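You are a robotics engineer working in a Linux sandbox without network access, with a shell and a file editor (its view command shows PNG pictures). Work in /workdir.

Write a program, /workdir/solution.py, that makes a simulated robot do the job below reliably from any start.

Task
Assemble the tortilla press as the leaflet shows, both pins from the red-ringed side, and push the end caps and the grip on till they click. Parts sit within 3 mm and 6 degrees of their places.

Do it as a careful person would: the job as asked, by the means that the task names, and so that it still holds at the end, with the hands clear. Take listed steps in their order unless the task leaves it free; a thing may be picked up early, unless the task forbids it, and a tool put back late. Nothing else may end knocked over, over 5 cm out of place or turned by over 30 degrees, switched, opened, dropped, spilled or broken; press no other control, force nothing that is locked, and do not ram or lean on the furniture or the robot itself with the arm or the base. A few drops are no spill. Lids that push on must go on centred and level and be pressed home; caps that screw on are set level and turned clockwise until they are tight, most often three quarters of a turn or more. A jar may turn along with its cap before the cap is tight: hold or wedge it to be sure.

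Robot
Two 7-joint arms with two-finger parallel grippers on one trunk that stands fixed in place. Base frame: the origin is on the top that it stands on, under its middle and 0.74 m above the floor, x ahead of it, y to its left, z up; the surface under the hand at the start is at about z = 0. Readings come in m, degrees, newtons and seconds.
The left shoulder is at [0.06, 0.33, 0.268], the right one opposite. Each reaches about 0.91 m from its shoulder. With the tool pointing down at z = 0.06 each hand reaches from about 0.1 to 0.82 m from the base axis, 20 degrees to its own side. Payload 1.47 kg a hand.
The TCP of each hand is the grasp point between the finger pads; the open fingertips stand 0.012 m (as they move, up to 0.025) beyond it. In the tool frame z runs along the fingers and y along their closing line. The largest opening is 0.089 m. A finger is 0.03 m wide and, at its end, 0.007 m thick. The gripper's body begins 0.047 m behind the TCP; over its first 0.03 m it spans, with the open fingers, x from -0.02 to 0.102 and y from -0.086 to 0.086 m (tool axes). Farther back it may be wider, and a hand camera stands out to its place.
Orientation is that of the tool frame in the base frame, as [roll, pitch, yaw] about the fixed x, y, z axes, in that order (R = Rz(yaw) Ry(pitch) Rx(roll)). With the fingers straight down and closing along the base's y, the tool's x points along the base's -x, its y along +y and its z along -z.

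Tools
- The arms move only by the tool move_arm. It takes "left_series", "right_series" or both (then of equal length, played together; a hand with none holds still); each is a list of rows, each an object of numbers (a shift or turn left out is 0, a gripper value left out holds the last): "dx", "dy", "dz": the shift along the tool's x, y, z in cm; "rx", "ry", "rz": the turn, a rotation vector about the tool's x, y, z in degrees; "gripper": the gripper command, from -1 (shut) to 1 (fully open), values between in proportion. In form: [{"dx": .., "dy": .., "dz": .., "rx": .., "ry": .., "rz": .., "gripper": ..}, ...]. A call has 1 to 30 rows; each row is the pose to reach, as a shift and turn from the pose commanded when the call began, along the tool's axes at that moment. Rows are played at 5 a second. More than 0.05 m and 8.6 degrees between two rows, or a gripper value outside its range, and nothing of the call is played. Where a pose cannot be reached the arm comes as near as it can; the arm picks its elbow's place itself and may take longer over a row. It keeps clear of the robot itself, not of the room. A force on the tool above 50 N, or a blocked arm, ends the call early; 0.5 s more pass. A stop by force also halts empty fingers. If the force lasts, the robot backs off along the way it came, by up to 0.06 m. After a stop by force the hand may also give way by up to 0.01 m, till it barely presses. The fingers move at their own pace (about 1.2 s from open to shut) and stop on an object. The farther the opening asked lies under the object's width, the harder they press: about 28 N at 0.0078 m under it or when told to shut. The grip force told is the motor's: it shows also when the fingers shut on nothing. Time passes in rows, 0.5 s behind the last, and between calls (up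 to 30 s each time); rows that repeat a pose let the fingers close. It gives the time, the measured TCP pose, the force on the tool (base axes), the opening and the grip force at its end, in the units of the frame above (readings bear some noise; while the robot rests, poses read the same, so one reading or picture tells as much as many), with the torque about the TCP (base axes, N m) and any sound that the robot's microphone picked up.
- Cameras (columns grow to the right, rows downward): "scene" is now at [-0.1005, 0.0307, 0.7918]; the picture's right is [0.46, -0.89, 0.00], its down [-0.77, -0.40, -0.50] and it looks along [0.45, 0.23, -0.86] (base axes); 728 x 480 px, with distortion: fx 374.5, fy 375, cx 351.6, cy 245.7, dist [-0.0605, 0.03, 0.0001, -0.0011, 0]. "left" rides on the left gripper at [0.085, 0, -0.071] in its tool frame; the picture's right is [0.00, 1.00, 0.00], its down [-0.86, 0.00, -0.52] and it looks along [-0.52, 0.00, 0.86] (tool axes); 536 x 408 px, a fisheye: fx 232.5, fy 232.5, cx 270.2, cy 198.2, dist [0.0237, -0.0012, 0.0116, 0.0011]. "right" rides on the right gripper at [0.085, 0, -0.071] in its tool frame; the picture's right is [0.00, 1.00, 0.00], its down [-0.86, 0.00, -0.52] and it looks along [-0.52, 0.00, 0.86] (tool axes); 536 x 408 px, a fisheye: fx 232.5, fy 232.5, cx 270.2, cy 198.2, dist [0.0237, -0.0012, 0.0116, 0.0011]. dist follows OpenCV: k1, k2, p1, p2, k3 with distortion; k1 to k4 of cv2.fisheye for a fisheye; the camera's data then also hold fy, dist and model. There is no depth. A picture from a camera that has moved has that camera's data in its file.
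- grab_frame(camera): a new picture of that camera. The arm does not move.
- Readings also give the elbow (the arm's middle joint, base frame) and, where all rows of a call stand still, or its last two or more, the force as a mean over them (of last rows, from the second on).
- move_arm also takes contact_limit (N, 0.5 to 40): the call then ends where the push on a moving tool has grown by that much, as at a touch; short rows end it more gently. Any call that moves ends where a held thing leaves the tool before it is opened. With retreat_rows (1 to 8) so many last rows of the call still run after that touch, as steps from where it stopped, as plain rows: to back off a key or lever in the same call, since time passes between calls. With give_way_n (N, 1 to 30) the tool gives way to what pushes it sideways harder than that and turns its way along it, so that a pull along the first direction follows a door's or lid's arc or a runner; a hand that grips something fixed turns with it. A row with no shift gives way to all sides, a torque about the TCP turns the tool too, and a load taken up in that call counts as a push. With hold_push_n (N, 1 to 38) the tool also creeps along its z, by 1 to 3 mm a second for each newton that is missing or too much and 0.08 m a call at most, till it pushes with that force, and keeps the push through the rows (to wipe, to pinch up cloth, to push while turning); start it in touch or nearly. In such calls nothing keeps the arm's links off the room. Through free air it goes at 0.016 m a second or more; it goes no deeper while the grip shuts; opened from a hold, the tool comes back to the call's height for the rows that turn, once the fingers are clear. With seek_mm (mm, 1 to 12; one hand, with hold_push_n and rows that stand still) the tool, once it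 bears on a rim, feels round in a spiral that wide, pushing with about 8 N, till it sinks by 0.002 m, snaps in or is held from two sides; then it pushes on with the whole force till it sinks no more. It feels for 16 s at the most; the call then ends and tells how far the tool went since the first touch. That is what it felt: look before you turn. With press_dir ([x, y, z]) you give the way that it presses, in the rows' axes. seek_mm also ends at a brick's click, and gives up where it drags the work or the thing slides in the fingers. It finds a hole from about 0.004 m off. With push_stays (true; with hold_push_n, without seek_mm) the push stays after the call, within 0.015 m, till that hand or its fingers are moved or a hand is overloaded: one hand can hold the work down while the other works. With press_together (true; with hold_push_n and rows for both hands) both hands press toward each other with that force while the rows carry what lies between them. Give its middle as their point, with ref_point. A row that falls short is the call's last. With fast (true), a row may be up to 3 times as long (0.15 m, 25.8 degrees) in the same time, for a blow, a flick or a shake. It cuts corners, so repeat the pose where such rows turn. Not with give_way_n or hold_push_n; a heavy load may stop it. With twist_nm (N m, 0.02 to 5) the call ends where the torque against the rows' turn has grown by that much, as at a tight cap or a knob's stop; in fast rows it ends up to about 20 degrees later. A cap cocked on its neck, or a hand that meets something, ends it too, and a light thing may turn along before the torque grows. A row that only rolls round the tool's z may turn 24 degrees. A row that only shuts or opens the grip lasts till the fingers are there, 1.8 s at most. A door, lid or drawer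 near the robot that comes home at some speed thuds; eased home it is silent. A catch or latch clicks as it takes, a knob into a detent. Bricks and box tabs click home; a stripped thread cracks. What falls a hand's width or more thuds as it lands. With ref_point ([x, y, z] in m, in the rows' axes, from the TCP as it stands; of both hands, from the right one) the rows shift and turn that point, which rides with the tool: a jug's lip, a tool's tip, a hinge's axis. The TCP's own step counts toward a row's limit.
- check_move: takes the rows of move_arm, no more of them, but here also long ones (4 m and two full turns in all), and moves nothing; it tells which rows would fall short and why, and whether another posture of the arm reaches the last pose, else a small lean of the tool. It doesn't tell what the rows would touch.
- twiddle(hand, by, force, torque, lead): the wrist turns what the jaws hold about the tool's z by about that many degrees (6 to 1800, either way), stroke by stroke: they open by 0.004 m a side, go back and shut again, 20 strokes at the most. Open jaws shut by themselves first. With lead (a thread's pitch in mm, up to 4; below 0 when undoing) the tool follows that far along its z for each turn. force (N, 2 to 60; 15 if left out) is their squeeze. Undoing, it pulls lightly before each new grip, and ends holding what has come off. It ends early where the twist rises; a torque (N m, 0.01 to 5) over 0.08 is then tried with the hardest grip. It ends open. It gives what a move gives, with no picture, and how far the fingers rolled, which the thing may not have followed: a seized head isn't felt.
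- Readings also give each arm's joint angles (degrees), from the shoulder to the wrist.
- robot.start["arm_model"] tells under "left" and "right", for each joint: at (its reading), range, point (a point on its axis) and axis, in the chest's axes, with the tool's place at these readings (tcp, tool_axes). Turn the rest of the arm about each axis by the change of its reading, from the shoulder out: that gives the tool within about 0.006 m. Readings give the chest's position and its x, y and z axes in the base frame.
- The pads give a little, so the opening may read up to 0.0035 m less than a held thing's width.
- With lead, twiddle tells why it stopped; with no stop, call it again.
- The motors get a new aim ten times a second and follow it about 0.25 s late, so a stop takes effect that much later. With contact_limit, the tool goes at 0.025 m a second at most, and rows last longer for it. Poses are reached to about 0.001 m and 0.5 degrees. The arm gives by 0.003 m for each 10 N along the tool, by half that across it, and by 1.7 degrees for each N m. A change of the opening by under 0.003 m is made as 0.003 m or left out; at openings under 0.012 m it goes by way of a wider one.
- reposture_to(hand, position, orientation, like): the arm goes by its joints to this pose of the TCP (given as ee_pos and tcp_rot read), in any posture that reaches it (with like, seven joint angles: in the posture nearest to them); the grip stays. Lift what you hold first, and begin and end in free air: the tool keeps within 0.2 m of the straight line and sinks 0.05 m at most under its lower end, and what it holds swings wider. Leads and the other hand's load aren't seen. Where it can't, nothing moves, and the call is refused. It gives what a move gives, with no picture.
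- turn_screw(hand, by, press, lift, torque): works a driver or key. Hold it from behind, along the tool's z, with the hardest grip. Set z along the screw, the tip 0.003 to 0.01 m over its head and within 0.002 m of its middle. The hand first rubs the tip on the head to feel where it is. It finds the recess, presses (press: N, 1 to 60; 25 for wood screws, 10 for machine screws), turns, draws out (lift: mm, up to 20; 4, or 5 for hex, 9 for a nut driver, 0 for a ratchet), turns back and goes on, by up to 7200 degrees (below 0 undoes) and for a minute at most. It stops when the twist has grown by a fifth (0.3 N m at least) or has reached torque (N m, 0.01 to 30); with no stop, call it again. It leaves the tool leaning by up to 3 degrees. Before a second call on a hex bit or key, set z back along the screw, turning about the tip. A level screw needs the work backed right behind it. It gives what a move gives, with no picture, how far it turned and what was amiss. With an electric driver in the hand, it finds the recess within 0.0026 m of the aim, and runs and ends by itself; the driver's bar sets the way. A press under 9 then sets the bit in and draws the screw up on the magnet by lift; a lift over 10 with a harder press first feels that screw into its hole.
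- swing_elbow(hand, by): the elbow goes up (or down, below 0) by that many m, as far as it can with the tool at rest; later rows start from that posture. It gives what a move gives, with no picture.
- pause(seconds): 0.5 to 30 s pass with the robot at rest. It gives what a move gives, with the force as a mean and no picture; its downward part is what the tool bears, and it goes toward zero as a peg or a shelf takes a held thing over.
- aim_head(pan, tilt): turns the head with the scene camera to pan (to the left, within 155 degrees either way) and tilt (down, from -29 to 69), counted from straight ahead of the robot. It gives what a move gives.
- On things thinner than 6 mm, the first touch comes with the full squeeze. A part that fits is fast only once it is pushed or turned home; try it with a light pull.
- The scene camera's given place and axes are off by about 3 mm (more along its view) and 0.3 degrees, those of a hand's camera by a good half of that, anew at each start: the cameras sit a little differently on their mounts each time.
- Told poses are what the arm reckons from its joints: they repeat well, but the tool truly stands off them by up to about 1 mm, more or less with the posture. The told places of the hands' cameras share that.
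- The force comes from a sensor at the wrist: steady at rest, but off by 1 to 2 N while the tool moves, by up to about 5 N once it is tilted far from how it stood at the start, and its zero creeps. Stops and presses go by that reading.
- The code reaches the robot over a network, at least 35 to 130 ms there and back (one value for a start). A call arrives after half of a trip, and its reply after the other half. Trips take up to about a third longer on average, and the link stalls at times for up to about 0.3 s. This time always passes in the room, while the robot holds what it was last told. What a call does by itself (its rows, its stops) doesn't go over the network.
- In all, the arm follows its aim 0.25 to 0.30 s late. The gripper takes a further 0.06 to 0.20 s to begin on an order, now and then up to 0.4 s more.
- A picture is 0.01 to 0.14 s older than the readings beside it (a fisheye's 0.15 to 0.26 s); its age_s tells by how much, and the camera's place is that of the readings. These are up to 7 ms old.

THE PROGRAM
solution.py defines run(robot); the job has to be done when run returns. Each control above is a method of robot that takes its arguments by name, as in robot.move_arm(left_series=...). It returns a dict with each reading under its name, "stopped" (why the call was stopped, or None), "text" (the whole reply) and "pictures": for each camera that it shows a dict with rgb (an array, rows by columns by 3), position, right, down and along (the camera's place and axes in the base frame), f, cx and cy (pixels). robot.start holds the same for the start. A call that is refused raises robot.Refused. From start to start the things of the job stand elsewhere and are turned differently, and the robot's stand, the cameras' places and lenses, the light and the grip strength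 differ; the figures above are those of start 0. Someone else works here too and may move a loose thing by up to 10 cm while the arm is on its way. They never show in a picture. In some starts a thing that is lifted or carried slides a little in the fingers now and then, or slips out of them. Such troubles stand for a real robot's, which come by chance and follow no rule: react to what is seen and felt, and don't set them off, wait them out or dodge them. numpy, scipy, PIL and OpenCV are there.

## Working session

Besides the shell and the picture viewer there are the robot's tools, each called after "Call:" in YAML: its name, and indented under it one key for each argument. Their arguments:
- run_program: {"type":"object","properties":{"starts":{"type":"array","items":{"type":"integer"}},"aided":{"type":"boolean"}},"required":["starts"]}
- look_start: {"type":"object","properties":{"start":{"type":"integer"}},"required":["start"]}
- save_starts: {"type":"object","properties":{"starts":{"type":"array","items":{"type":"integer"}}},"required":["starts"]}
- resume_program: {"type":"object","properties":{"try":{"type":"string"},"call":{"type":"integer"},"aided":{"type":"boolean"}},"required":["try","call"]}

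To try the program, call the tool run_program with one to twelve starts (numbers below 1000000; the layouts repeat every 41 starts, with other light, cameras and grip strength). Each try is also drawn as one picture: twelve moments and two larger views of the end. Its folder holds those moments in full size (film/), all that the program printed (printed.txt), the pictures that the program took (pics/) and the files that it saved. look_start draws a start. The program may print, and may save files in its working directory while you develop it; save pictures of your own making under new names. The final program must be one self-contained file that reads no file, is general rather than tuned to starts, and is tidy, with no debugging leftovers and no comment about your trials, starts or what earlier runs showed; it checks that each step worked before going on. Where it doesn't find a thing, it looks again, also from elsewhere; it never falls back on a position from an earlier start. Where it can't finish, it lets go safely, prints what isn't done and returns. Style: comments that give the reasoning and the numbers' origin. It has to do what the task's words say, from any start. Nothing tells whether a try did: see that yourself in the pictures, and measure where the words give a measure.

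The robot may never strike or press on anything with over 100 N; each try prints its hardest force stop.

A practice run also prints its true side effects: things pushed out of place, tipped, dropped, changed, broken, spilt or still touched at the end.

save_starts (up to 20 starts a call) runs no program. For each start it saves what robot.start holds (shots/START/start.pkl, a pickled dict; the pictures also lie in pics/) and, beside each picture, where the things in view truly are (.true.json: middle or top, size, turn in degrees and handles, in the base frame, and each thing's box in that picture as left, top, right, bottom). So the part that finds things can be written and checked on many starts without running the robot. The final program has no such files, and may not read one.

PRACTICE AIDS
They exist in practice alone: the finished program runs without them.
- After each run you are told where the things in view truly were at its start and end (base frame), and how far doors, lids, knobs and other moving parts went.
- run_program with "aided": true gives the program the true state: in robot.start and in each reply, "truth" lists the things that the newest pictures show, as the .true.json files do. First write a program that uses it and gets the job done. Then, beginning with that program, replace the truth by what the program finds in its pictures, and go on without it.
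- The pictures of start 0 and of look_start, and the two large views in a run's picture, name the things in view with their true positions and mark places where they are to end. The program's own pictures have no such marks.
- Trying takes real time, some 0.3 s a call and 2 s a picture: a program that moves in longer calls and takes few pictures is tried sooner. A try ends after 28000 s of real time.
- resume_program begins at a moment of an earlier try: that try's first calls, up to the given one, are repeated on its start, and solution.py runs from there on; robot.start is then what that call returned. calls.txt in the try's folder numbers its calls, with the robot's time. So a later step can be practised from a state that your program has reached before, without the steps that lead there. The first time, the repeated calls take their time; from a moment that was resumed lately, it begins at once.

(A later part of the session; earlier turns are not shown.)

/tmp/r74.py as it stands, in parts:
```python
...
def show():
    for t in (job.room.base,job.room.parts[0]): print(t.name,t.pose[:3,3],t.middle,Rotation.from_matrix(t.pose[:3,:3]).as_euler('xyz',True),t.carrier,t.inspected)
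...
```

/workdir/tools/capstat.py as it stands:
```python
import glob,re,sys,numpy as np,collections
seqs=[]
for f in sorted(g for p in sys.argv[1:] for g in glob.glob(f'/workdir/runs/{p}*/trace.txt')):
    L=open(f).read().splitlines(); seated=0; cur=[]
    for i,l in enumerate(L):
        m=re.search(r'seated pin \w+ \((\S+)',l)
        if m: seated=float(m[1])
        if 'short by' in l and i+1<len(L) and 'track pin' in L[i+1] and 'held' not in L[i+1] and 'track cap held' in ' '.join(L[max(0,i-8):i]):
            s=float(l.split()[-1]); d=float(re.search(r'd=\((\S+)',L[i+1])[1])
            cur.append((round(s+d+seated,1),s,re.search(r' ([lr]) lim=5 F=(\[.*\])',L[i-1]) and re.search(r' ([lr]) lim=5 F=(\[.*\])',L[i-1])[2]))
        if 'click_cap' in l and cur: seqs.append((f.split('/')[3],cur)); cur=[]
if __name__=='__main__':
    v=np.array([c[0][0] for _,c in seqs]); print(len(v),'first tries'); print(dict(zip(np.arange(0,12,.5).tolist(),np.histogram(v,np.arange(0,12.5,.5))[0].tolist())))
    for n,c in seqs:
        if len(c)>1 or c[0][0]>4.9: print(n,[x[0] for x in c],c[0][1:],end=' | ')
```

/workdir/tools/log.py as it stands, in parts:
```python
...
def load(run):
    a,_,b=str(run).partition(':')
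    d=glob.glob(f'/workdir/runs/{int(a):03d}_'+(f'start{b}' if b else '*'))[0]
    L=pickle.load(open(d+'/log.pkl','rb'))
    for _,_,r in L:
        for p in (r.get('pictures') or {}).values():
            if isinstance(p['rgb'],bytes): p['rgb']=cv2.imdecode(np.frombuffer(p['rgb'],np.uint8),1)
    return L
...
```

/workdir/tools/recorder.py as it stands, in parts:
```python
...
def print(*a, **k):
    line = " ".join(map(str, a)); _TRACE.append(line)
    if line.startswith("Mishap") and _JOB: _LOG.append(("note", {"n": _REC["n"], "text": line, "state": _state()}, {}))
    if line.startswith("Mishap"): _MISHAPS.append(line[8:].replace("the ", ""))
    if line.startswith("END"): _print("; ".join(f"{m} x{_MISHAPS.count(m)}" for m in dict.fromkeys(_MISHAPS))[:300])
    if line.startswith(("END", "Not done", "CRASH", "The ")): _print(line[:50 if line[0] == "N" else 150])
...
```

Call:
run_program:
  starts: [400,401,402,403,404,405,406,407,408,409,410,411]

```text
start 400: the program ran to its end; ended at 501 s after 295 calls; force stops 0; side effects: none; picture: runs/050_start400/film.png
truly, at the start (base frame, m): tortilla press base middle [0.341, -0.26, 0.036], turned -90.0 degrees; press liner middle [0.361, -0.453, 0.011], turned -180.0 degrees; pressing plate middle [0.423, -0.062, 0.013], turned -88.0 degrees; press lever middle [0.358, 0.114, 0.008], turned -93.0 degrees; press pin middle [0.455, -0.641, 0.02], turned 38.0 degrees; press pin middle [0.501, -0.605, 0.02], turned -142.0 degrees; lever grip middle [0.403, 0.165, 0.011], turned -106.0 degrees; end cap middle [0.354, -0.584, 0.01], turned -58.0 degrees; end cap middle [0.228, -0.554, 0.01], turned -91.0 degrees; pin rest middle [0.474, -0.618, 0.011], turned -52.0 degrees; leaflet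 middle [0.657, -0.248, 0.133], turned -91.0 degrees
truly, at the end (base frame, m): tortilla press base middle [0.339, -0.113, 0.036], turned -83.0 degrees; press liner middle [0.341, -0.131, 0.035], turned -83.0 degrees; pressing plate middle [0.32, -0.115, 0.041], turned -84.0 degrees; press lever middle [0.341, -0.113, 0.062], turned -83.0 degrees; press pin middle [0.454, -0.102, 0.062], turned 4.0 degrees; press pin middle [0.225, -0.127, 0.038], turned -174.0 degrees; lever grip middle [0.243, -0.124, 0.062], turned -83.0 degrees; end cap middle [0.221, -0.093, 0.038], turned -174.0 degrees; leaflet middle [0.657, -0.248, 0.133], turned -91.0 degrees
truly, parts that move: stove front left knob turns from 180 (shut) to 0 (open) degrees: 180 at the start, 180 to 180 on the way, 180 at the end

END calls=295 t=501.4 cpu=68

start 401: the program ran to its end; ended at 429 s after 255 calls; force stops 0; side effects: none; picture: runs/050_start401/film.png
truly, at the start (base frame, m): tortilla press base middle [0.383, -0.157, 0.036], turned -94.0 degrees; press liner middle [0.401, -0.354, 0.011], turned 177.0 degrees; pressing plate middle [0.446, 0.076, 0.013], turned -96.0 degrees; press lever middle [0.38, 0.212, 0.008], turned -84.0 degrees; press pin middle [0.438, -0.523, 0.02], turned 4.0 degrees; press pin middle [0.497, -0.518, 0.02], turned -175.0 degrees; lever grip middle [0.474, 0.278, 0.011], turned -76.0 degrees; end cap middle [0.273, -0.392, 0.01], turned -71.0 degrees; end cap middle [0.181, -0.472, 0.01], turned -92.0 degrees; pin rest middle [0.467, -0.514, 0.011], turned -86.0 degrees; leaflet middle [0.672, -0.136, 0.133], turned -90.0 degrees
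truly, at the end (base frame, m): tortilla press base middle [0.388, -0.158, 0.036], turned -94.0 degrees; press liner middle [0.386, -0.173, 0.035], turned -94.0 degrees; pressing plate middle [0.368, -0.157, 0.041], turned -94.0 degrees; press lever middle [0.39, -0.158, 0.062], turned -94.0 degrees; press pin middle [0.503, -0.167, 0.062], turned -6.0 degrees; press pin middle [0.273, -0.151, 0.038], turned 176.0 degrees; lever grip middle [0.291, -0.151, 0.062], turned -94.0 degrees; end cap middle [0.505, -0.134, 0.062], turned 180.0 degrees; end cap middle [0.275, -0.117, 0.038], turned 176.0 degrees; pin rest middle [0.466, -0.514, 0.011], turned -86.0 degrees; leaflet middle [0.672, -0.136, 0.133], turned -90.0 degrees
truly, parts that move: stove front left knob turns from 180 (shut) to 0 (open) degrees: 180 at the start, 180 to 180 on the way, 180 at the end

END calls=255 t=429.3 cpu=48

start 402: the program ran to its end; ended at 788 s after 470 calls; force stops 0; side effects: none; picture: runs/050_start402/film.png
truly, at the start (base frame, m): tortilla press base middle [0.292, 0.258, 0.036], turned -81.0 degrees; press liner middle [0.268, 0.047, 0.011], turned -176.0 degrees; pressing plate middle [0.1, 0.485, 0.013], turned -92.0 degrees; press lever middle [0.39, 0.532, 0.008], turned -91.0 degrees; press pin middle [0.314, -0.134, 0.02], turned -15.0 degrees; press pin middle [0.371, -0.149, 0.02], turned 165.0 degrees; lever grip middle [0.242, 0.703, 0.011], turned -97.0 degrees; end cap middle [0.199, -0.148, 0.01], turned -68.0 degrees; leaflet middle [0.572, 0.235, 0.133], turned -87.0 degrees; pin rest middle [0.344, -0.135, 0.011], turned -105.0 degrees
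truly, at the end (base frame, m): tortilla press base middle [0.316, 0.092, 0.036], turned -85.0 degrees; press liner middle [0.317, 0.077, 0.035], turned -85.0 degrees; pressing plate middle [0.296, 0.09, 0.041], turned -85.0 degrees; press lever middle [0.317, 0.093, 0.062], turned -85.0 degrees; press pin middle [0.431, 0.101, 0.061], turned 5.0 degrees; press pin middle [0.202, 0.081, 0.038], turned -175.0 degrees; lever grip middle [0.218, 0.084, 0.062], turned -85.0 degrees; end cap middle [0.428, 0.134, 0.061], turned -175.0 degrees; end cap middle [0.199, 0.115, 0.038], turned 5.0 degrees; pin rest middle [0.343, -0.135, 0.011], turned -105.0 degrees; leaflet middle [0.572, 0.235, 0.133], turned -87.0 degrees
truly, parts that move: stove front left knob turns from 180 (shut) to 0 (open) degrees: 180 at the start, 180 to 180 on the way, 180 at the end
liner doesn't sit in fingers as it should x1; base wasn't where it had been x1; plate isn't quite in its place x1
END calls=470 t=788.2 cpu=113

start 403: the program ran to its end; ended at 406 s after 255 calls; force stops 0; side effects: none; picture: runs/050_start403/film.png
truly, at the start (base frame, m): tortilla press base middle [0.393, -0.155, 0.036], turned -89.0 degrees; press liner middle [0.413, -0.351, 0.011], turned 174.0 degrees; pressing plate middle [0.179, 0.063, 0.013], turned 175.0 degrees; press lever middle [0.485, 0.182, 0.008], turned -110.0 degrees; press pin middle [0.513, -0.508, 0.02], turned -31.0 degrees; press pin middle [0.563, -0.539, 0.02], turned 149.0 degrees; lever grip middle [0.473, 0.272, 0.011], turned -72.0 degrees; end cap middle [0.186, -0.401, 0.01], turned -82.0 degrees; end cap middle [0.252, -0.512, 0.01], turned -92.0 degrees; leaflet middle [0.678, -0.195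, 0.133], turned -90.0 degrees; pin rest middle [0.541, -0.518, 0.011], turned -121.0 degrees
truly, at the end (base frame, m): tortilla press base middle [0.396, -0.155, 0.036], turned -89.0 degrees; press liner middle [0.396, -0.171, 0.035], turned -90.0 degrees; pressing plate middle [0.376, -0.156, 0.041], turned -89.0 degrees; press lever middle [0.398, -0.155, 0.062], turned -89.0 degrees; press pin middle [0.511, -0.155, 0.062], turned -1.0 degrees; press pin middle [0.281, -0.158, 0.039], turned -179.0 degrees; lever grip middle [0.299, -0.157, 0.062], turned -89.0 degrees; end cap middle [0.511, -0.122, 0.062], turned -178.0 degrees; end cap middle [0.281, -0.125, 0.039], turned 1.0 degrees; pin rest middle [0.541, -0.518, 0.011], turned -121.0 degrees; leaflet middle [0.678, -0.195, 0.133], turned -90.0 degrees
truly, parts that move: stove front left knob turns from 180 (shut) to 0 (open) degrees: 180 at the start, 180 to 180 on the way, 180 at the end

END calls=255 t=406.2 cpu=47

start 404: the program ran to its end; ended at 395 s after 241 calls; force stops 0; side effects: none; picture: runs/050_start404/film.png
truly, at the start (base frame, m): tortilla press base middle [0.437, -0.269, 0.036], turned -93.0 degrees; press liner middle [0.347, -0.462, 0.011], turned 179.0 degrees; pressing plate middle [0.348, -0.05, 0.013], turned -80.0 degrees; press lever middle [0.347, 0.096, 0.008], turned -84.0 degrees; press pin middle [0.379, -0.602, 0.02], turned -2.0 degrees; press pin middle [0.438, -0.603, 0.02], turned 178.0 degrees; lever grip middle [0.311, 0.186, 0.011], turned -62.0 degrees; end cap middle [0.24, -0.598, 0.01], turned -126.0 degrees; end cap middle [0.286, -0.598, 0.01], turned -123.0 degrees; pin rest middle [0.408, -0.596, 0.011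], turned -92.0 degrees; leaflet middle [0.684, -0.25, 0.133], turned -90.0 degrees
truly, at the end (base frame, m): tortilla press base middle [0.439, -0.269, 0.036], turned -93.0 degrees; press liner middle [0.438, -0.285, 0.035], turned -93.0 degrees; pressing plate middle [0.419, -0.268, 0.041], turned -93.0 degrees; press lever middle [0.441, -0.269, 0.062], turned -93.0 degrees; press pin middle [0.324, -0.265, 0.038], turned -3.0 degrees; press pin middle [0.554, -0.277, 0.062], turned 178.0 degrees; lever grip middle [0.342, -0.263, 0.062], turned -93.0 degrees; end cap middle [0.556, -0.243, 0.062], turned -176.0 degrees; end cap middle [0.326, -0.231, 0.038], turned -3.0 degrees; leaflet middle [0.684, -0.25, 0.133], turned -90.0 degrees; pin rest middle [0.409, -0.596, 0.011], turned -92.0 degrees
truly, parts that move: stove front left knob turns from 180 (shut) to 0 (open) degrees: 180 at the start, 180 to 180 on the way, 180 at the end

END calls=241 t=395.2 cpu=49

start 405: the program ran to its end; ended at 534 s after 325 calls; force stops 0; side effects: none; picture: runs/050_start405/film.png
truly, at the start (base frame, m): tortilla press base middle [0.375, -0.276, 0.036], turned -90.0 degrees; press liner middle [0.405, -0.469, 0.011], turned -180.0 degrees; pressing plate middle [0.409, -0.062, 0.013], turned 96.0 degrees; press lever middle [0.293, 0.101, 0.008], turned -96.0 degrees; press pin middle [0.455, -0.62, 0.02], turned 6.0 degrees; press pin middle [0.514, -0.614, 0.02], turned -174.0 degrees; lever grip middle [0.502, 0.131, 0.011], turned -68.0 degrees; end cap middle [0.266, -0.613, 0.01], turned -73.0 degrees; end cap middle [0.219, -0.61, 0.01], turned -56.0 degrees; leaflet middle [0.65, -0.233, 0.133], turned -94.0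 degrees; stove front left knob middle [0.186, -0.985, 0.117], turned to 180.0 degrees (shut 180.0, open 0.0)
truly, at the end (base frame, m): tortilla press base middle [0.377, -0.275, 0.036], turned -90.0 degrees; press liner middle [0.377, -0.291, 0.035], turned -89.0 degrees; pressing plate middle [0.357, -0.276, 0.041], turned -90.0 degrees; press lever middle [0.379, -0.275, 0.062], turned -90.0 degrees; press pin middle [0.262, -0.277, 0.038], turned 0.0 degrees; press pin middle [0.493, -0.276, 0.062], turned -180.0 degrees; lever grip middle [0.28, -0.276, 0.062], turned -90.0 degrees; end cap middle [0.492, -0.243, 0.062], turned -179.0 degrees; end cap middle [0.262, -0.243, 0.038], turned -180.0 degrees; leaflet middle [0.65, -0.233, 0.133], turned -94.0 degrees
truly, parts that move: stove front left knob turns from 180 (shut) to 0 (open) degrees: 180 at the start, 180 to 180 on the way, 180 at the end
pin isn't quite in its place x1
END calls=325 t=533.7 cpu=63

start 406: the program ran to its end; ended at 638 s after 362 calls; force stops 0; side effects: none; picture: runs/050_start406/film.png
truly, at the start (base frame, m): tortilla press base middle [0.401, -0.162, 0.036], turned -86.0 degrees; press liner middle [0.391, -0.367, 0.011], turned 178.0 degrees; pressing plate middle [0.234, 0.059, 0.013], turned -180.0 degrees; press lever middle [0.305, 0.195, 0.008], turned -86.0 degrees; press pin middle [0.421, -0.521, 0.02], turned -1.0 degrees; press pin middle [0.48, -0.522, 0.02], turned 180.0 degrees; lever grip middle [0.465, 0.303, 0.011], turned -125.0 degrees; end cap middle [0.253, -0.451, 0.01], turned -118.0 degrees; end cap middle [0.188, -0.428, 0.01], turned -64.0 degrees; pin rest middle [0.451, -0.515, 0.011], turned -91.0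 degrees; leaflet middle [0.665, -0.171, 0.133], turned -93.0 degrees
truly, at the end (base frame, m): tortilla press base middle [0.392, -0.131, 0.036], turned -85.0 degrees; press liner middle [0.392, -0.148, 0.035], turned -86.0 degrees; pressing plate middle [0.372, -0.133, 0.041], turned -85.0 degrees; press lever middle [0.394, -0.131, 0.062], turned -85.0 degrees; press pin middle [0.277, -0.142, 0.038], turned 5.0 degrees; press pin middle [0.507, -0.124, 0.062], turned -174.0 degrees; lever grip middle [0.295, -0.138, 0.062], turned -85.0 degrees; end cap middle [0.275, -0.108, 0.038], turned 5.0 degrees; end cap middle [0.505, -0.09, 0.062], turned 0.0 degrees; pin rest middle [0.451, -0.515, 0.011], turned -91.0 degrees; leaflet middle [0.665, -0.171, 0.133], turned -93.0 degrees
truly, parts that move: stove front left knob turns from 180 (shut) to 0 (open) degrees: 180 at the start, 180 to 180 on the way, 180 at the end
liner doesn't sit in fingers as it should x2; base wasn't where it had been x1; lever slipped out of fingers x1
END calls=362 t=638.3 cpu=81

start 407: the program ran to its end; ended at 639 s after 369 calls; force stops 0; side effects: none; picture: runs/050_start407/film.png
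truly, at the start (base frame, m): tortilla press base middle [0.34, 0.246, 0.036], turned -92.0 degrees; press liner middle [0.282, 0.043, 0.011], turned -179.0 degrees; pressing plate middle [0.256, 0.479, 0.013], turned -92.0 degrees; press lever middle [0.219, 0.593, 0.008], turned -90.0 degrees; press pin middle [0.386, -0.146, 0.02], turned 37.0 degrees; press pin middle [0.433, -0.11, 0.02], turned -142.0 degrees; lever grip middle [0.225, 0.674, 0.011], turned -117.0 degrees; end cap middle [0.115, 0.05, 0.01], turned -78.0 degrees; end cap middle [0.29, -0.145, 0.01], turned -114.0 degrees; pin rest middle [0.405, -0.123, 0.011], turned -53.0 degrees; leaflet middle [0.584, 0.25, 0.133], turned -90.0 degrees
truly, at the end (base frame, m): tortilla press base middle [0.342, 0.128, 0.036], turned -94.0 degrees; press liner middle [0.34, 0.112, 0.035], turned -94.0 degrees; pressing plate middle [0.321, 0.129, 0.041], turned -94.0 degrees; press lever middle [0.343, 0.127, 0.062], turned -94.0 degrees; press pin middle [0.227, 0.135, 0.039], turned -4.0 degrees; press pin middle [0.456, 0.117, 0.061], turned 176.0 degrees; lever grip middle [0.244, 0.134, 0.062], turned -94.0 degrees; end cap middle [0.229, 0.168, 0.039], turned 175.0 degrees; pin rest middle [0.405, -0.123, 0.011], turned -53.0 degrees; leaflet middle [0.584, 0.25, 0.133], turned -90.0 degrees
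truly, parts that move: stove front left knob turns from 180 (shut) to 0 (open) degrees: 180 at the start, 180 to 180 on the way, 180 at the end

END calls=369 t=638.5 cpu=73

start 408: the program ran to its end; ended at 569 s after 336 calls; force stops 0; side effects: none; picture: runs/050_start408/film.png
truly, at the start (base frame, m): tortilla press base middle [0.323, 0.257, 0.036], turned -89.0 degrees; press liner middle [0.293, 0.038, 0.011], turned -179.0 degrees; pressing plate middle [0.313, 0.476, 0.013], turned 83.0 degrees; press lever middle [0.263, 0.597, 0.008], turned -90.0 degrees; press pin middle [0.332, -0.096, 0.02], turned -38.0 degrees; press pin middle [0.379, -0.132, 0.02], turned 142.0 degrees; lever grip middle [0.361, 0.676, 0.011], turned -80.0 degrees; end cap middle [0.127, -0.048, 0.01], turned -130.0 degrees; end cap middle [0.231, -0.117, 0.01], turned -62.0 degrees; pin rest middle [0.36, -0.109, 0.011], turned -128.0 degrees; leaflet middle [0.584, 0.25, 0.133], turned -90.0 degrees
truly, at the end (base frame, m): tortilla press base middle [0.289, 0.179, 0.036], turned -59.0 degrees; press liner middle [0.297, 0.165, 0.035], turned -59.0 degrees; pressing plate middle [0.272, 0.168, 0.041], turned -60.0 degrees; press lever middle [0.29, 0.179, 0.062], turned -59.0 degrees; press pin middle [0.191, 0.118, 0.038], turned -149.0 degrees; lever grip middle [0.205, 0.128, 0.062], turned -59.0 degrees; end cap middle [0.371, 0.265, 0.061], turned -150.0 degrees; end cap middle [0.174, 0.147, 0.038], turned -149.0 degrees; pin rest middle [0.359, -0.109, 0.011], turned -128.0 degrees; stove front left knob middle [0.086, -0.485, 0.117], turned to 180.0 degrees (shut 180.0, open 0.0)
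truly, parts that move: stove front left knob turns from 180 (shut) to 0 (open) degrees: 180 at the start, 180 to 180 on the way, 180 at the end

END calls=336 t=568.6 cpu=76

start 409: the program ran to its end; ended at 530 s after 309 calls; force stops 0; side effects: none; picture: runs/050_start409/film.png
truly, at the start (base frame, m): tortilla press base middle [0.331, -0.061, 0.036], turned 90.0 degrees; press liner middle [0.414, -0.268, 0.011], turned -179.0 degrees; pressing plate middle [0.446, 0.169, 0.013], turned -79.0 degrees; press lever middle [0.379, 0.322, 0.008], turned -89.0 degrees; press pin middle [0.369, -0.409, 0.02], turned -15.0 degrees; press pin middle [0.426, -0.424, 0.02], turned 165.0 degrees; lever grip middle [0.499, 0.382, 0.011], turned -80.0 degrees; end cap middle [0.214, -0.328, 0.01], turned -85.0 degrees; end cap middle [0.2, -0.412, 0.01], turned -126.0 degrees; pin rest middle [0.399, -0.41, 0.011], turned -105.0 degrees; leaflet middle [0.684, -0.05, 0.133], turned -90.0 degrees
truly, at the end (base frame, m): tortilla press base middle [0.329, -0.062, 0.036], turned 91.0 degrees; press liner middle [0.329, -0.046, 0.035], turned 90.0 degrees; pressing plate middle [0.349, -0.062, 0.041], turned 90.0 degrees; press lever middle [0.327, -0.062, 0.062], turned 91.0 degrees; press pin middle [0.444, -0.059, 0.038], turned -179.0 degrees; press pin middle [0.214, -0.062, 0.062], turned 1.0 degrees; lever grip middle [0.426, -0.061, 0.062], turned 91.0 degrees; end cap middle [0.214, -0.095, 0.062], turned 179.0 degrees; end cap middle [0.444, -0.093, 0.038], turned -179.0 degrees; pin rest middle [0.399, -0.41, 0.011], turned -105.0 degrees; leaflet middle [0.684, -0.05, 0.133], turned -90.0 degrees
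truly, parts that move: stove front left knob turns from 180 (shut) to 0 (open) degrees: 180 at the start, 180 to 180 on the way, 180 at the end

END calls=309 t=530.4 cpu=51

start 410: the program ran to its end; ended at 443 s after 255 calls; force stops 0; side effects: none; picture: runs/050_start410/film.png
truly, at the start (base frame, m): tortilla press base middle [0.356, 0.252, 0.036], turned -88.0 degrees; press liner middle [0.331, 0.042, 0.011], turned -176.0 degrees; pressing plate middle [0.391, 0.467, 0.013], turned -179.0 degrees; press lever middle [0.352, 0.607, 0.008], turned -90.0 degrees; press pin middle [0.525, -0.005, 0.02], turned -11.0 degrees; press pin middle [0.583, -0.016, 0.02], turned 169.0 degrees; lever grip middle [0.416, 0.666, 0.011], turned -70.0 degrees; end cap middle [0.393, -0.125, 0.01], turned -118.0 degrees; end cap middle [0.185, -0.05, 0.01], turned -69.0 degrees; pin rest middle [0.555, -0.004, 0.011], turned -101.0 degrees; leaflet middle [0.645, 0.292, 0.133], turned -92.0 degrees
truly, at the end (base frame, m): tortilla press base middle [0.358, 0.252, 0.036], turned -89.0 degrees; press liner middle [0.358, 0.237, 0.035], turned -89.0 degrees; pressing plate middle [0.338, 0.251, 0.041], turned -89.0 degrees; press lever middle [0.359, 0.252, 0.062], turned -88.0 degrees; press pin middle [0.243, 0.248, 0.038], turned 1.0 degrees; press pin middle [0.473, 0.253, 0.061], turned -179.0 degrees; lever grip middle [0.26, 0.249, 0.062], turned -88.0 degrees; end cap middle [0.242, 0.281, 0.038], turned -179.0 degrees; end cap middle [0.472, 0.287, 0.061], turned -179.0 degrees; leaflet middle [0.645, 0.292, 0.133], turned -92.0 degrees; pin rest middle [0.556, -0.004, 0.011], turned -102.0 degrees
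truly, parts that move: stove front left knob turns from 180 (shut) to 0 (open) degrees: 180 at the start, 180 to 180 on the way, 180 at the end

END calls=255 t=442.6 cpu=49

start 411: the program ran to its end; ended at 578 s after 353 calls; force stops 0; side effects: none; picture: runs/050_start411/film.png
truly, at the start (base frame, m): tortilla press base middle [0.396, -0.132, 0.036], turned -43.0 degrees; press liner middle [0.529, -0.263, 0.011], turned -135.0 degrees; pressing plate middle [0.168, -0.044, 0.013], turned -42.0 degrees; press lever middle [0.146, 0.127, 0.008], turned -50.0 degrees; press pin middle [0.631, -0.353, 0.02], turned 30.0 degrees; press pin middle [0.683, -0.323, 0.02], turned -150.0 degrees; lever grip middle [0.053, 0.19, 0.011], turned -27.0 degrees; end cap middle [0.414, -0.424, 0.01], turned -79.0 degrees; end cap middle [0.614, -0.477, 0.01], turned -32.0 degrees; leaflet middle [0.573, 0.087, 0.133], turned -42.0 degrees
truly, at the end (base frame, m): tortilla press base middle [0.35, -0.148, 0.036], turned -44.0 degrees; press liner middle [0.361, -0.16, 0.035], turned -44.0 degrees; pressing plate middle [0.336, -0.163, 0.041], turned -44.0 degrees; press lever middle [0.35, -0.147, 0.062], turned -44.0 degrees; press pin middle [0.271, -0.232, 0.038], turned 46.0 degrees; press pin middle [0.431, -0.067, 0.062], turned -134.0 degrees; lever grip middle [0.282, -0.219, 0.062], turned -44.0 degrees; end cap middle [0.247, -0.209, 0.038], turned -134.0 degrees; end cap middle [0.406, -0.043, 0.062], turned -134.0 degrees; leaflet middle [0.573, 0.087, 0.133], turned -42.0 degrees
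base wasn't where it had been x1
END calls=353 t=577.8 cpu=65
```

```bash
cd /workdir; export OMP_NUM_THREADS=1 OPENBLAS_NUM_THREADS=1; python3 tools/capstat.py 050; echo; ls runs/050_start404 runs/050_start404/film; cat tools/score.py | head -50; cat tools/zoomsheet.py
```

```text
24 first tries
{0.0: 0, 0.5: 0, 1.0: 0, 1.5: 2, 2.0: 6, 2.5: 4, 3.0: 5, 3.5: 3, 4.0: 1, 4.5: 1, 5.0: 0, 5.5: 1, 6.0: 1, 6.5: 0, 7.0: 0, 7.5: 0, 8.0: 0, 8.5: 0, 9.0: 0, 9.5: 0, 10.0: 0, 10.5: 0, 11.0: 0, 11.5: 0}
050_start402 [6.0, 2.9] (0.4, '[0.1, 0.8, 0.8]') | 050_start407 [5.9, 2.8] (2.1, '[0.1, 0.7, -0.8]') | 
runs/050_start404:
calls.txt
film
film.png
log.pkl
pics
printed.txt
solution.py
trace.txt

runs/050_start404/film:
00_0s.png
01_12s.png
02_44s.png
03_69s.png
04_94s.png
05_113s.png
06_145s.png
07_173s.png
08_219s.png
09_273s.png
10_323s.png
11_395s.png
"""score.py RUN...: end state (mm, deg) of aided runs in the press's frame, less the nominal place."""
import sys,glob,pickle,numpy as np
NOM={'press liner':[(16.5,0,35)],'pressing plate':[(0,-20,41)],'press lever':[(0,2,62)],'lever grip':[(0,-97,62)],
 'press pin':[(1,-115,38.5),(1,115,61.5)],'end cap':[(-32.5,-115,38.5),(-32.5,115,61.5)]}
for run in sys.argv[1:]:
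  for d in sorted(glob.glob(f'/workdir/runs/{int(run):03d}_*')):
    try: L=pickle.load(open(d+'/log.pkl','rb'))
    except Exception: continue
    seen={}
    for _,_,r in L:
        by={}
        for x in r.get('truth') or []: by.setdefault(x['name'],[]).append(x)
        seen.update(by)
    if 'tortilla press base' not in seen: continue
    b=seen['tortilla press base'][0]; a=np.radians(b['yaw']); R=np.array([[np.cos(a),-np.sin(a),0],[np.sin(a),np.cos(a),0],[0,0,1]])
    out=[];worst=0
    for n,noms in NOM.items():
        for x in seen.get(n,[]):
            p=R.T@(np.array(x['centre'])-[*b['centre'][:2],0])*1000
            e=min((p-np.array(q) for q in noms),key=np.linalg.norm)
            if n in('press pin','end cap'): out.append(f"{n[-3:]} {e[0]:.0f}"+("" if np.linalg.norm(e[1:])<3 else " OFF"))
            else: out.append(f"{n.split()[-1]}({e[0]:.1f} {e[1]:.1f} {e[2]:.0f}|{(x['yaw']-b['yaw']+180)%360-180:.0f})")
            worst=max(worst,np.linalg.norm(e))
    print(d.split('/')[-1].replace('start',''),' '.join(out) if worst<30 else 'UNFINISHED', '  <<<' if worst>3 else '')
"""zoomsheet.py RUN:START n... : centre crops of hand pictures, 4 to a row, into /tmp/show.png"""
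import sys,glob,os
from PIL import Image,ImageDraw
d=f'/workdir/runs/{int(sys.argv[1].split(":")[0]):03d}_start{sys.argv[1].split(":")[1]}/pics/'
fs=[glob.glob(d+f'{int(n):03d}_*.png')[0] for n in sys.argv[2:]]; W=Image.new('RGB',(400*4,400*((len(fs)+3)//4)))
for k,f in enumerate(fs):
    i=Image.open(f).convert('RGB').crop((120,0,420,300)).resize((400,400),Image.LANCZOS); ImageDraw.Draw(i).text((3,3),os.path.basename(f),fill='yellow'); W.paste(i,(400*(k%4),400*(k//4)))
W.save('/tmp/show.png')
```

```bash
cd /workdir; export OMP_NUM_THREADS=1 OPENBLAS_NUM_THREADS=1; cat > /tmp/t6.py <<'E'
import sys,glob,pickle,numpy as np
shown=0
for d in sorted(glob.glob('/workdir/runs/0[34]*')):
    try: L=pickle.load(open(d+'/log.pkl','rb'))
    except Exception: continue
    seen={}
    for _,_,r in L:
        by={}
        for x in r.get('truth') or []: by.setdefault(x['name'],[]).append(x)
        seen.update(by)
    if 'tortilla press base' not in seen: continue
    b=seen['tortilla press base'][0]; out=[]
    for n in('press pin','end cap'):
        for x in sorted(seen.get(n,[]),key=lambda x:x['centre'][2]):
            if x['centre'][2]>.03:
                e=(x['yaw']-b['yaw']-90+90)%180-90; out.append((n[-3:],round(x['centre'][2]*1000),round(e),x['size']))
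                if not shown: print(x); shown=1
    if any(abs(o[2])>2 for o in out): print(d[-13:],*out)
E
python3 /tmp/t6.py
```

```text
{'name': 'press pin', 'centre': [0.2, 0.113, 0.039], 'size': [0.02, 0.02, 0.077], 'yaw': -165.0, 'tilt': 90, 'foot_top_z': [0.027, 0.051]}
/031_start101 ('pin', 38, 0, [0.02, 0.02, 0.077]) ('pin', 62, -1, [0.02, 0.02, 0.077]) ('cap', 38, 1, [0.021, 0.021, 0.018]) ('cap', 62, 14, [0.021, 0.021, 0.018])
s/031_start91 ('pin', 38, 0, [0.02, 0.02, 0.077]) ('pin', 62, 3, [0.02, 0.02, 0.077]) ('cap', 38, 0, [0.021, 0.021, 0.018]) ('cap', 62, 8, [0.021, 0.021, 0.018])
s/031_start93 ('pin', 39, 1, [0.02, 0.02, 0.077]) ('pin', 62, 0, [0.02, 0.02, 0.077]) ('cap', 39, 1, [0.021, 0.021, 0.018]) ('cap', 62, 5, [0.021, 0.021, 0.018])
s/031_start95 ('pin', 39, 0, [0.02, 0.02, 0.077]) ('pin', 62, 2, [0.02, 0.02, 0.077]) ('cap', 39, 0, [0.021, 0.021, 0.018]) ('cap', 62, 9, [0.021, 0.021, 0.018])
s/031_start97 ('pin', 39, 0, [0.02, 0.02, 0.077]) ('pin', 62, 1, [0.02, 0.02, 0.077]) ('cap', 39, 0, [0.021, 0.021, 0.018]) ('cap', 62, 6, [0.021, 0.021, 0.018])
s/031_start98 ('pin', 38, 0, [0.02, 0.02, 0.077]) ('pin', 62, 1, [0.02, 0.02, 0.077]) ('cap', 38, 0, [0.021, 0.021, 0.018]) ('cap', 62, 7, [0.021, 0.021, 0.018])
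/032_start102 ('pin', 38, 0, [0.02, 0.02, 0.077]) ('pin', 62, -1, [0.02, 0.02, 0.077]) ('cap', 38, 0, [0.021, 0.021, 0.018]) ('cap', 62, 17, [0.021, 0.021, 0.018])
/032_start103 ('pin', 38, 0, [0.02, 0.02, 0.077]) ('pin', 62, 2, [0.02, 0.02, 0.077]) ('cap', 38, 0, [0.021, 0.021, 0.018]) ('cap', 62, 6, [0.021, 0.021, 0.018])
/032_start105 ('pin', 39, 0, [0.02, 0.02, 0.077]) ('pin', 62, 2, [0.02, 0.02, 0.077]) ('cap', 39, 0, [0.021, 0.021, 0.018]) ('cap', 62, 21, [0.021, 0.021, 0.018])
/032_start113 ('pin', 39, 0, [0.02, 0.02, 0.077]) ('pin', 62, 0, [0.02, 0.02, 0.077]) ('cap', 39, -1, [0.021, 0.021, 0.018]) ('cap', 62, 6, [0.021, 0.021, 0.018])
/033_start129 ('pin', 38, 0, [0.02, 0.02, 0.077]) ('pin', 62, -3, [0.02, 0.02, 0.077]) ('cap', 38, -1, [0.021, 0.021, 0.018]) ('cap', 62, -28, [0.021, 0.021, 0.018])
/033_start151 ('pin', 38, 0, [0.02, 0.02, 0.077]) ('pin', 62, -1, [0.02, 0.02, 0.077]) ('cap', 38, 0, [0.021, 0.021, 0.018]) ('cap', 62, 3, [0.021, 0.021, 0.018])
/034_start114 ('pin', 38, 0, [0.02, 0.02, 0.077]) ('pin', 62, -1, [0.02, 0.02, 0.077]) ('cap', 38, 0, [0.021, 0.021, 0.018]) ('cap', 62, 4, [0.021, 0.021, 0.018])
/034_start191 ('pin', 38, 0, [0.02, 0.02, 0.077]) ('pin', 62, 0, [0.02, 0.02, 0.077]) ('cap', 38, 0, [0.021, 0.021, 0.018]) ('cap', 62, -5, [0.021, 0.021, 0.018])
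/035_start192 ('pin', 38, 0, [0.02, 0.02, 0.077]) ('pin', 62, 0, [0.02, 0.02, 0.077]) ('cap', 38, 0, [0.021, 0.021, 0.018]) ('cap', 62, 3, [0.021, 0.021, 0.018])
/035_start240 ('pin', 39, 0, [0.02, 0.02, 0.077]) ('pin', 62, 1, [0.02, 0.02, 0.077]) ('cap', 39, 2, [0.021, 0.021, 0.018]) ('cap', 62, 3, [0.021, 0.021, 0.018])
/035_start248 ('pin', 39, 0, [0.02, 0.02, 0.077]) ('pin', 62, -1, [0.02, 0.02, 0.077]) ('cap', 39, 0, [0.021, 0.021, 0.018]) ('cap', 62, 3, [0.021, 0.021, 0.018])
/035_start250 ('pin', 39, 0, [0.02, 0.02, 0.077]) ('pin', 62, -1, [0.02, 0.02, 0.077]) ('cap', 39, 0, [0.021, 0.021, 0.018]) ('cap', 62, 4, [0.021, 0.021, 0.018])
/036_start241 ('pin', 38, 0, [0.02, 0.02, 0.077]) ('pin', 62, -2, [0.02, 0.02, 0.077]) ('cap', 38, 0, [0.021, 0.021, 0.018]) ('cap', 62, 16, [0.021, 0.021, 0.018])
/036_start251 ('pin', 38, 0, [0.02, 0.02, 0.077]) ('pin', 62, -2, [0.02, 0.02, 0.077]) ('cap', 38, -1, [0.021, 0.021, 0.018]) ('cap', 62, 14, [0.021, 0.021, 0.018])
/036_start252 ('pin', 38, 0, [0.02, 0.02, 0.077]) ('pin', 62, 2, [0.02, 0.02, 0.077]) ('cap', 38, 0, [0.021, 0.021, 0.018]) ('cap', 62, 12, [0.021, 0.021, 0.018])
/036_start253 ('pin', 39, 0, [0.02, 0.02, 0.077]) ('pin', 62, 3, [0.02, 0.02, 0.077]) ('cap', 39, -6, [0.021, 0.021, 0.018]) ('cap', 62, -5, [0.021, 0.021, 0.018])
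/036_start255 ('pin', 39, 0, [0.02, 0.02, 0.077]) ('pin', 62, 2, [0.02, 0.02, 0.077]) ('cap', 39, 0, [0.021, 0.021, 0.018]) ('cap', 62, 3, [0.021, 0.021, 0.018])
/036_start256 ('pin', 39, 0, [0.02, 0.02, 0.077]) ('pin', 62, 2, [0.02, 0.02, 0.077]) ('cap', 39, 0, [0.021, 0.021, 0.018]) ('cap', 62, 10, [0.021, 0.021, 0.018])
/036_start260 ('pin', 39, 0, [0.02, 0.02, 0.077]) ('pin', 62, 1, [0.02, 0.02, 0.077]) ('cap', 39, 0, [0.021, 0.021, 0.018]) ('cap', 62, 6, [0.021, 0.021, 0.018])
/036_start261 ('pin', 39, 0, [0.02, 0.02, 0.077]) ('pin', 62, -3, [0.02, 0.02, 0.077]) ('cap', 39, 3, [0.021, 0.021, 0.018]) ('cap', 62, -3, [0.021, 0.021, 0.018])
/037_start265 ('pin', 39, 0, [0.02, 0.02, 0.077]) ('pin', 62, 3, [0.02, 0.02, 0.077]) ('cap', 39, -1, [0.021, 0.021, 0.018]) ('cap', 62, 6, [0.021, 0.021, 0.018])
/037_start269 ('pin', 39, -1, [0.02, 0.02, 0.077]) ('pin', 61, 0, [0.02, 0.02, 0.077]) ('cap', 39, -3, [0.021, 0.021, 0.018]) ('cap', 61, 0, [0.021, 0.021, 0.018])
/041_start291 ('pin', 38, 0, [0.02, 0.02, 0.077]) ('pin', 62, -1, [0.02, 0.02, 0.077]) ('cap', 38, 0, [0.021, 0.021, 0.018]) ('cap', 62, -18, [0.021, 0.021, 0.018])
/041_start300 ('pin', 39, 1, [0.02, 0.02, 0.077]) ('pin', 62, -1, [0.02, 0.02, 0.077]) ('cap', 39, -2, [0.021, 0.021, 0.018]) ('cap', 62, 20, [0.021, 0.021, 0.018])
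/042_start316 ('pin', 38, 0, [0.02, 0.02, 0.077]) ('pin', 62, -3, [0.02, 0.02, 0.077]) ('cap', 38, 0, [0.021, 0.021, 0.018]) ('cap', 62, 27, [0.021, 0.021, 0.018])
/042_start317 ('pin', 38, 0, [0.02, 0.02, 0.077]) ('pin', 62, 0, [0.02, 0.02, 0.077]) ('cap', 38, -3, [0.021, 0.021, 0.018]) ('cap', 62, 0, [0.021, 0.021, 0.018])
/042_start320 ('pin', 39, 1, [0.02, 0.02, 0.077]) ('pin', 62, -1, [0.02, 0.02, 0.077]) ('cap', 39, -5, [0.021, 0.021, 0.018]) ('cap', 62, -7, [0.021, 0.021, 0.018])
/043_start321 ('pin', 39, 0, [0.02, 0.02, 0.077]) ('pin', 62, 1, [0.02, 0.02, 0.077]) ('cap', 39, -7, [0.021, 0.021, 0.018]) ('cap', 62, 5, [0.021, 0.021, 0.018])
/043_start322 ('pin', 39, 1, [0.02, 0.02, 0.077]) ('cap', 39, -7, [0.021, 0.021, 0.018])
/043_start324 ('pin', 39, 1, [0.02, 0.02, 0.077]) ('pin', 62, -3, [0.02, 0.02, 0.077]) ('cap', 39, 1, [0.021, 0.021, 0.018]) ('cap', 62, 7, [0.021, 0.021, 0.018])
/043_start326 ('pin', 39, 0, [0.02, 0.02, 0.077]) ('pin', 62, 0, [0.02, 0.02, 0.077]) ('cap', 39, 0, [0.021, 0.021, 0.018]) ('cap', 62, -5, [0.021, 0.021, 0.018])
/043_start327 ('pin', 38, 0, [0.02, 0.02, 0.077]) ('pin', 62, 1, [0.02, 0.02, 0.077]) ('cap', 38, 1, [0.021, 0.021, 0.018]) ('cap', 62, 3, [0.021, 0.021, 0.018])
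/043_start332 ('pin', 38, 1, [0.02, 0.02, 0.077]) ('pin', 62, 0, [0.02, 0.02, 0.077]) ('cap', 38, 1, [0.021, 0.021, 0.018]) ('cap', 62, 3, [0.021, 0.021, 0.018])
/043_start341 ('pin', 39, -1, [0.02, 0.02, 0.077]) ('pin', 62, 0, [0.02, 0.02, 0.077]) ('cap', 39, 5, [0.021, 0.021, 0.018]) ('cap', 62, 0, [0.021, 0.021, 0.018])
```

```bash
cd /workdir; export OMP_NUM_THREADS=1 OPENBLAS_NUM_THREADS=1; cat > /tmp/t7.py <<'E'
import sys,glob,pickle,numpy as np
for d in sys.argv[1:]:
    L=pickle.load(open(f'/workdir/runs/{d}/log.pkl','rb')); n=0; last=None; npic=0; print(d)
    for name,kw,r in L:
        if name in('track','note','start'): continue
        n+=1
        tr=r.get('truth') or []
        b=[x for x in tr if x['name']=='tortilla press base']
        o=[(x['name'][-3:],x['centre'],x['yaw'],x.get('tilt'),x.get('foot_top_z')) for x in tr if x['name'] in('end cap','press pin') and .055<x['centre'][2]<.07]
        if any(q[0]=='cap' for q in o) and o!=last: print(n,name,r.get('heard') or '',b and b[0]['yaw'],*o); last=o
E
python3 /tmp/t7.py 042_start316 033_start129 | cut -c1-220; ls runs/042_start316/pics | tail -12
```

```text
042_start316
117 move_arm  -92.0 ('cap', [0.319, -0.528, 0.056], -20.0, 86, [0.044, 0.068])
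198 move_arm  -92.0 ('pin', [0.507, -0.162, 0.061], -2.0, 90, [0.049, 0.074]) ('cap', [0.267, -0.492, 0.056], -81.0, 87, [0.044, 0.067])
203 move_arm  -92.0 ('pin', [0.507, -0.162, 0.061], -2.0, 90, [0.049, 0.074]) ('cap', [0.509, -0.108, 0.063], 164.0, 90, [0.052, 0.073])
205 move_arm  -92.0 ('pin', [0.507, -0.162, 0.061], -2.0, 90, [0.049, 0.074]) ('cap', [0.509, -0.107, 0.062], 165.0, 90, [0.051, 0.072])
206 move_arm  -92.0 ('pin', [0.507, -0.164, 0.061], -2.0, 90, [0.049, 0.074]) ('cap', [0.509, -0.129, 0.061], 168.0, 90, [0.051, 0.072])
208 move_arm  -92.0 ('pin', [0.507, -0.164, 0.061], -2.0, 90, [0.049, 0.074]) ('cap', [0.509, -0.129, 0.061], 177.0, 90, [0.05, 0.072])
215 move_arm snap -92.0 ('pin', [0.507, -0.163, 0.062], -4.0, 89, [0.049, 0.074]) ('cap', [0.509, -0.129, 0.062], 166.0, 90, [0.051, 0.073])
217 move_arm  -92.0 ('pin', [0.507, -0.163, 0.062], -4.0, 90, [0.049, 0.074]) ('cap', [0.509, -0.129, 0.062], 154.0, 90, [0.051, 0.072])
218 move_arm  -92.0 ('pin', [0.507, -0.163, 0.061], -2.0, 90, [0.049, 0.074]) ('cap', [0.509, -0.129, 0.061], 177.0, 90, [0.051, 0.072])
242 move_arm  -92.0 ('pin', [0.508, -0.163, 0.062], -2.0, 90, [0.049, 0.074]) ('cap', [0.509, -0.129, 0.062], -12.0, 90, [0.051, 0.073])
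243 move_arm  -92.0 ('pin', [0.508, -0.163, 0.062], -2.0, 90, [0.049, 0.074]) ('cap', [0.509, -0.129, 0.062], -8.0, 90, [0.051, 0.073])
245 move_arm  -92.0 ('pin', [0.508, -0.163, 0.062], -2.0, 90, [0.049, 0.074]) ('cap', [0.509, -0.129, 0.062], -5.0, 90, [0.051, 0.073])
246 move_arm  -92.0 ('pin', [0.508, -0.163, 0.062], -2.0, 90, [0.049, 0.074]) ('cap', [0.509, -0.129, 0.062], -3.0, 90, [0.051, 0.073])
247 move_arm  -92.0 ('pin', [0.508, -0.163, 0.062], -2.0, 90, [0.049, 0.074]) ('cap', [0.509, -0.129, 0.062], -2.0, 90, [0.051, 0.073])
248 move_arm snap -92.0 ('pin', [0.511, -0.162, 0.062], -3.0, 89, [0.049, 0.075]) ('cap', [0.512, -0.128, 0.063], -41.0, 90, [0.052, 0.073])
249 move_arm  -92.0 ('pin', [0.511, -0.162, 0.062], -3.0, 90, [0.049, 0.075]) ('cap', [0.512, -0.128, 0.063], -41.0, 90, [0.052, 0.073])
250 move_arm  -92.0 ('pin', [0.511, -0.162, 0.062], -3.0, 89, [0.049, 0.075]) ('cap', [0.512, -0.128, 0.063], -44.0, 89, [0.052, 0.073])
251 move_arm  -92.0 ('pin', [0.511, -0.162, 0.061], -2.0, 90, [0.049, 0.074]) ('cap', [0.512, -0.128, 0.061], 178.0, 90, [0.051, 0.072])
284 move_arm  -92.0 ('pin', [0.511, -0.162, 0.062], -4.0, 90, [0.049, 0.074]) ('cap', [0.512, -0.128, 0.062], -167.0, 90, [0.051, 0.073])
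291 move_arm  -92.0 ('pin', [0.511, -0.162, 0.062], -4.0, 90, [0.049, 0.074]) ('cap', [0.512, -0.128, 0.062], -163.0, 90, [0.051, 0.073])
292 move_arm  -92.0 ('pin', [0.511, -0.162, 0.062], -4.0, 90, [0.049, 0.074]) ('cap', [0.512, -0.128, 0.062], -164.0, 90, [0.051, 0.073])
293 move_arm  -92.0 ('pin', [0.511, -0.162, 0.062], -4.0, 89, [0.049, 0.074]) ('cap', [0.513, -0.128, 0.062], -156.0, 89, [0.051, 0.073])
294 move_arm  -92.0 ('pin', [0.511, -0.162, 0.062], -5.0, 89, [0.049, 0.074]) ('cap', [0.513, -0.128, 0.062], -162.0, 89, [0.051, 0.073])
301 move_arm  -92.0 ('pin', [0.511, -0.162, 0.062], -5.0, 89, [0.049, 0.074]) ('cap', [0.513, -0.128, 0.062], -166.0, 89, [0.051, 0.073])
302 move_arm  -92.0 ('pin', [0.511, -0.162, 0.062], -5.0, 89, [0.049, 0.074]) ('cap', [0.513, -0.128, 0.062], -165.0, 89, [0.051, 0.073])
303 move_arm  -92.0 ('pin', [0.511, -0.162, 0.062], -5.0, 89, [0.049, 0.074]) ('cap', [0.513, -0.128, 0.062], -154.0, 89, [0.051, 0.073])
304 move_arm  -92.0 ('pin', [0.511, -0.162, 0.062], -5.0, 89, [0.049, 0.074]) ('cap', [0.513, -0.128, 0.062], -155.0, 89, [0.051, 0.073])
033_start129
163 move_arm  -88.0 ('cap', [0.262, -0.505, 0.067], -130.0, 88, [0.056, 0.078])
240 move_arm  -88.0 ('pin', [0.427, -0.094, 0.062], 2.0, 90, [0.049, 0.074]) ('cap', [0.426, -0.039, 0.062], -11.0, 90, [0.051, 0.073])
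242 move_arm  -88.0 ('pin', [0.427, -0.094, 0.062], 2.0, 90, [0.049, 0.074]) ('cap', [0.426, -0.04, 0.061], 2.0, 90, [0.05, 0.072])
243 move_arm  -88.0 ('pin', [0.427, -0.097, 0.061], 2.0, 90, [0.049, 0.074]) ('cap', [0.426, -0.062, 0.061], 0.0, 90, [0.05, 0.072])
245 move_arm  -88.0 ('pin', [0.427, -0.097, 0.061], 2.0, 90, [0.049, 0.074]) ('cap', [0.426, -0.062, 0.061], 2.0, 90, [0.05, 0.072])
255 move_arm snap -88.0 ('pin', [0.427, -0.095, 0.062], 2.0, 90, [0.049, 0.074]) ('cap', [0.426, -0.062, 0.061], 26.0, 91, [0.05, 0.072])
257 move_arm  -88.0 ('pin', [0.427, -0.095, 0.062], 3.0, 90, [0.049, 0.074]) ('cap', [0.426, -0.061, 0.061], 30.0, 91, [0.05, 0.072])
258 move_arm  -88.0 ('pin', [0.427, -0.095, 0.062], 2.0, 90, [0.049, 0.074]) ('cap', [0.426, -0.061, 0.062], 2.0, 90, [0.051, 0.072])
284 move_arm  -88.0 ('pin', [0.427, -0.095, 0.061], 2.0, 90, [0.049, 0.074]) ('cap', [0.426, -0.061, 0.061], 2.0, 90, [0.051, 0.072])
290 move_arm snap -88.0 ('pin', [0.43, -0.096, 0.062], 0.0, 90, [0.049, 0.074]) ('cap', [0.429, -0.062, 0.062], -4.0, 90, [0.051, 0.073])
291 move_arm  -88.0 ('pin', [0.43, -0.096, 0.062], 0.0, 90, [0.049, 0.074]) ('cap', [0.429, -0.062, 0.062], -7.0, 90, [0.051, 0.073])
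292 move_arm  -88.0 ('pin', [0.429, -0.096, 0.062], -1.0, 90, [0.049, 0.074]) ('cap', [0.429, -0.062, 0.062], -12.0, 90, [0.051, 0.073])
293 move_arm  -88.0 ('pin', [0.429, -0.096, 0.062], -1.0, 89, [0.049, 0.074]) ('cap', [0.429, -0.062, 0.062], -36.0, 89, [0.051, 0.073])
294 move_arm  -88.0 ('pin', [0.429, -0.096, 0.062], -1.0, 90, [0.049, 0.074]) ('cap', [0.429, -0.062, 0.062], -26.0, 90, [0.051, 0.073])
318_right.json
318_right.png
327_right.json
327_right.png
329_right.json
329_right.png
337_right.json
337_right.png
339_right.json
339_right.png
348_right.json
348_right.png
```

```bash
cd /workdir; ls runs/042_start316/pics/*.png | tail -9; ls runs/050_start404/pics/*.png | tail -6; python3 - <<'E'
import glob,os
from PIL import Image,ImageDraw
fs=sorted(glob.glob('/workdir/runs/042_start316/pics/*.png'))[-4:]+sorted(glob.glob('/workdir/runs/050_start404/pics/*.png'))[-2:]
W=Image.new('RGB',(536*3,408*2))
for k,f in enumerate(fs):
    i=Image.open(f).convert('RGB'); ImageDraw.Draw(i).text((3,3),f[-30:],fill='yellow'); W.paste(i,(536*(k%3),408*(k//3)))
W.save('/tmp/show.png')
E
```

```text
runs/042_start316/pics/305_right.png
runs/042_start316/pics/308_right.png
runs/042_start316/pics/316_right.png
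runs/042_start316/pics/318_right.png
runs/042_start316/pics/327_right.png
runs/042_start316/pics/329_right.png
runs/042_start316/pics/337_right.png
runs/042_start316/pics/339_right.png
runs/042_start316/pics/348_right.png
runs/050_start404/pics/243_left.png
runs/050_start404/pics/245_left.png
runs/050_start404/pics/249_right.png
runs/050_start404/pics/254_left.png
runs/050_start404/pics/272_right.png
runs/050_start404/pics/275_right.png
```

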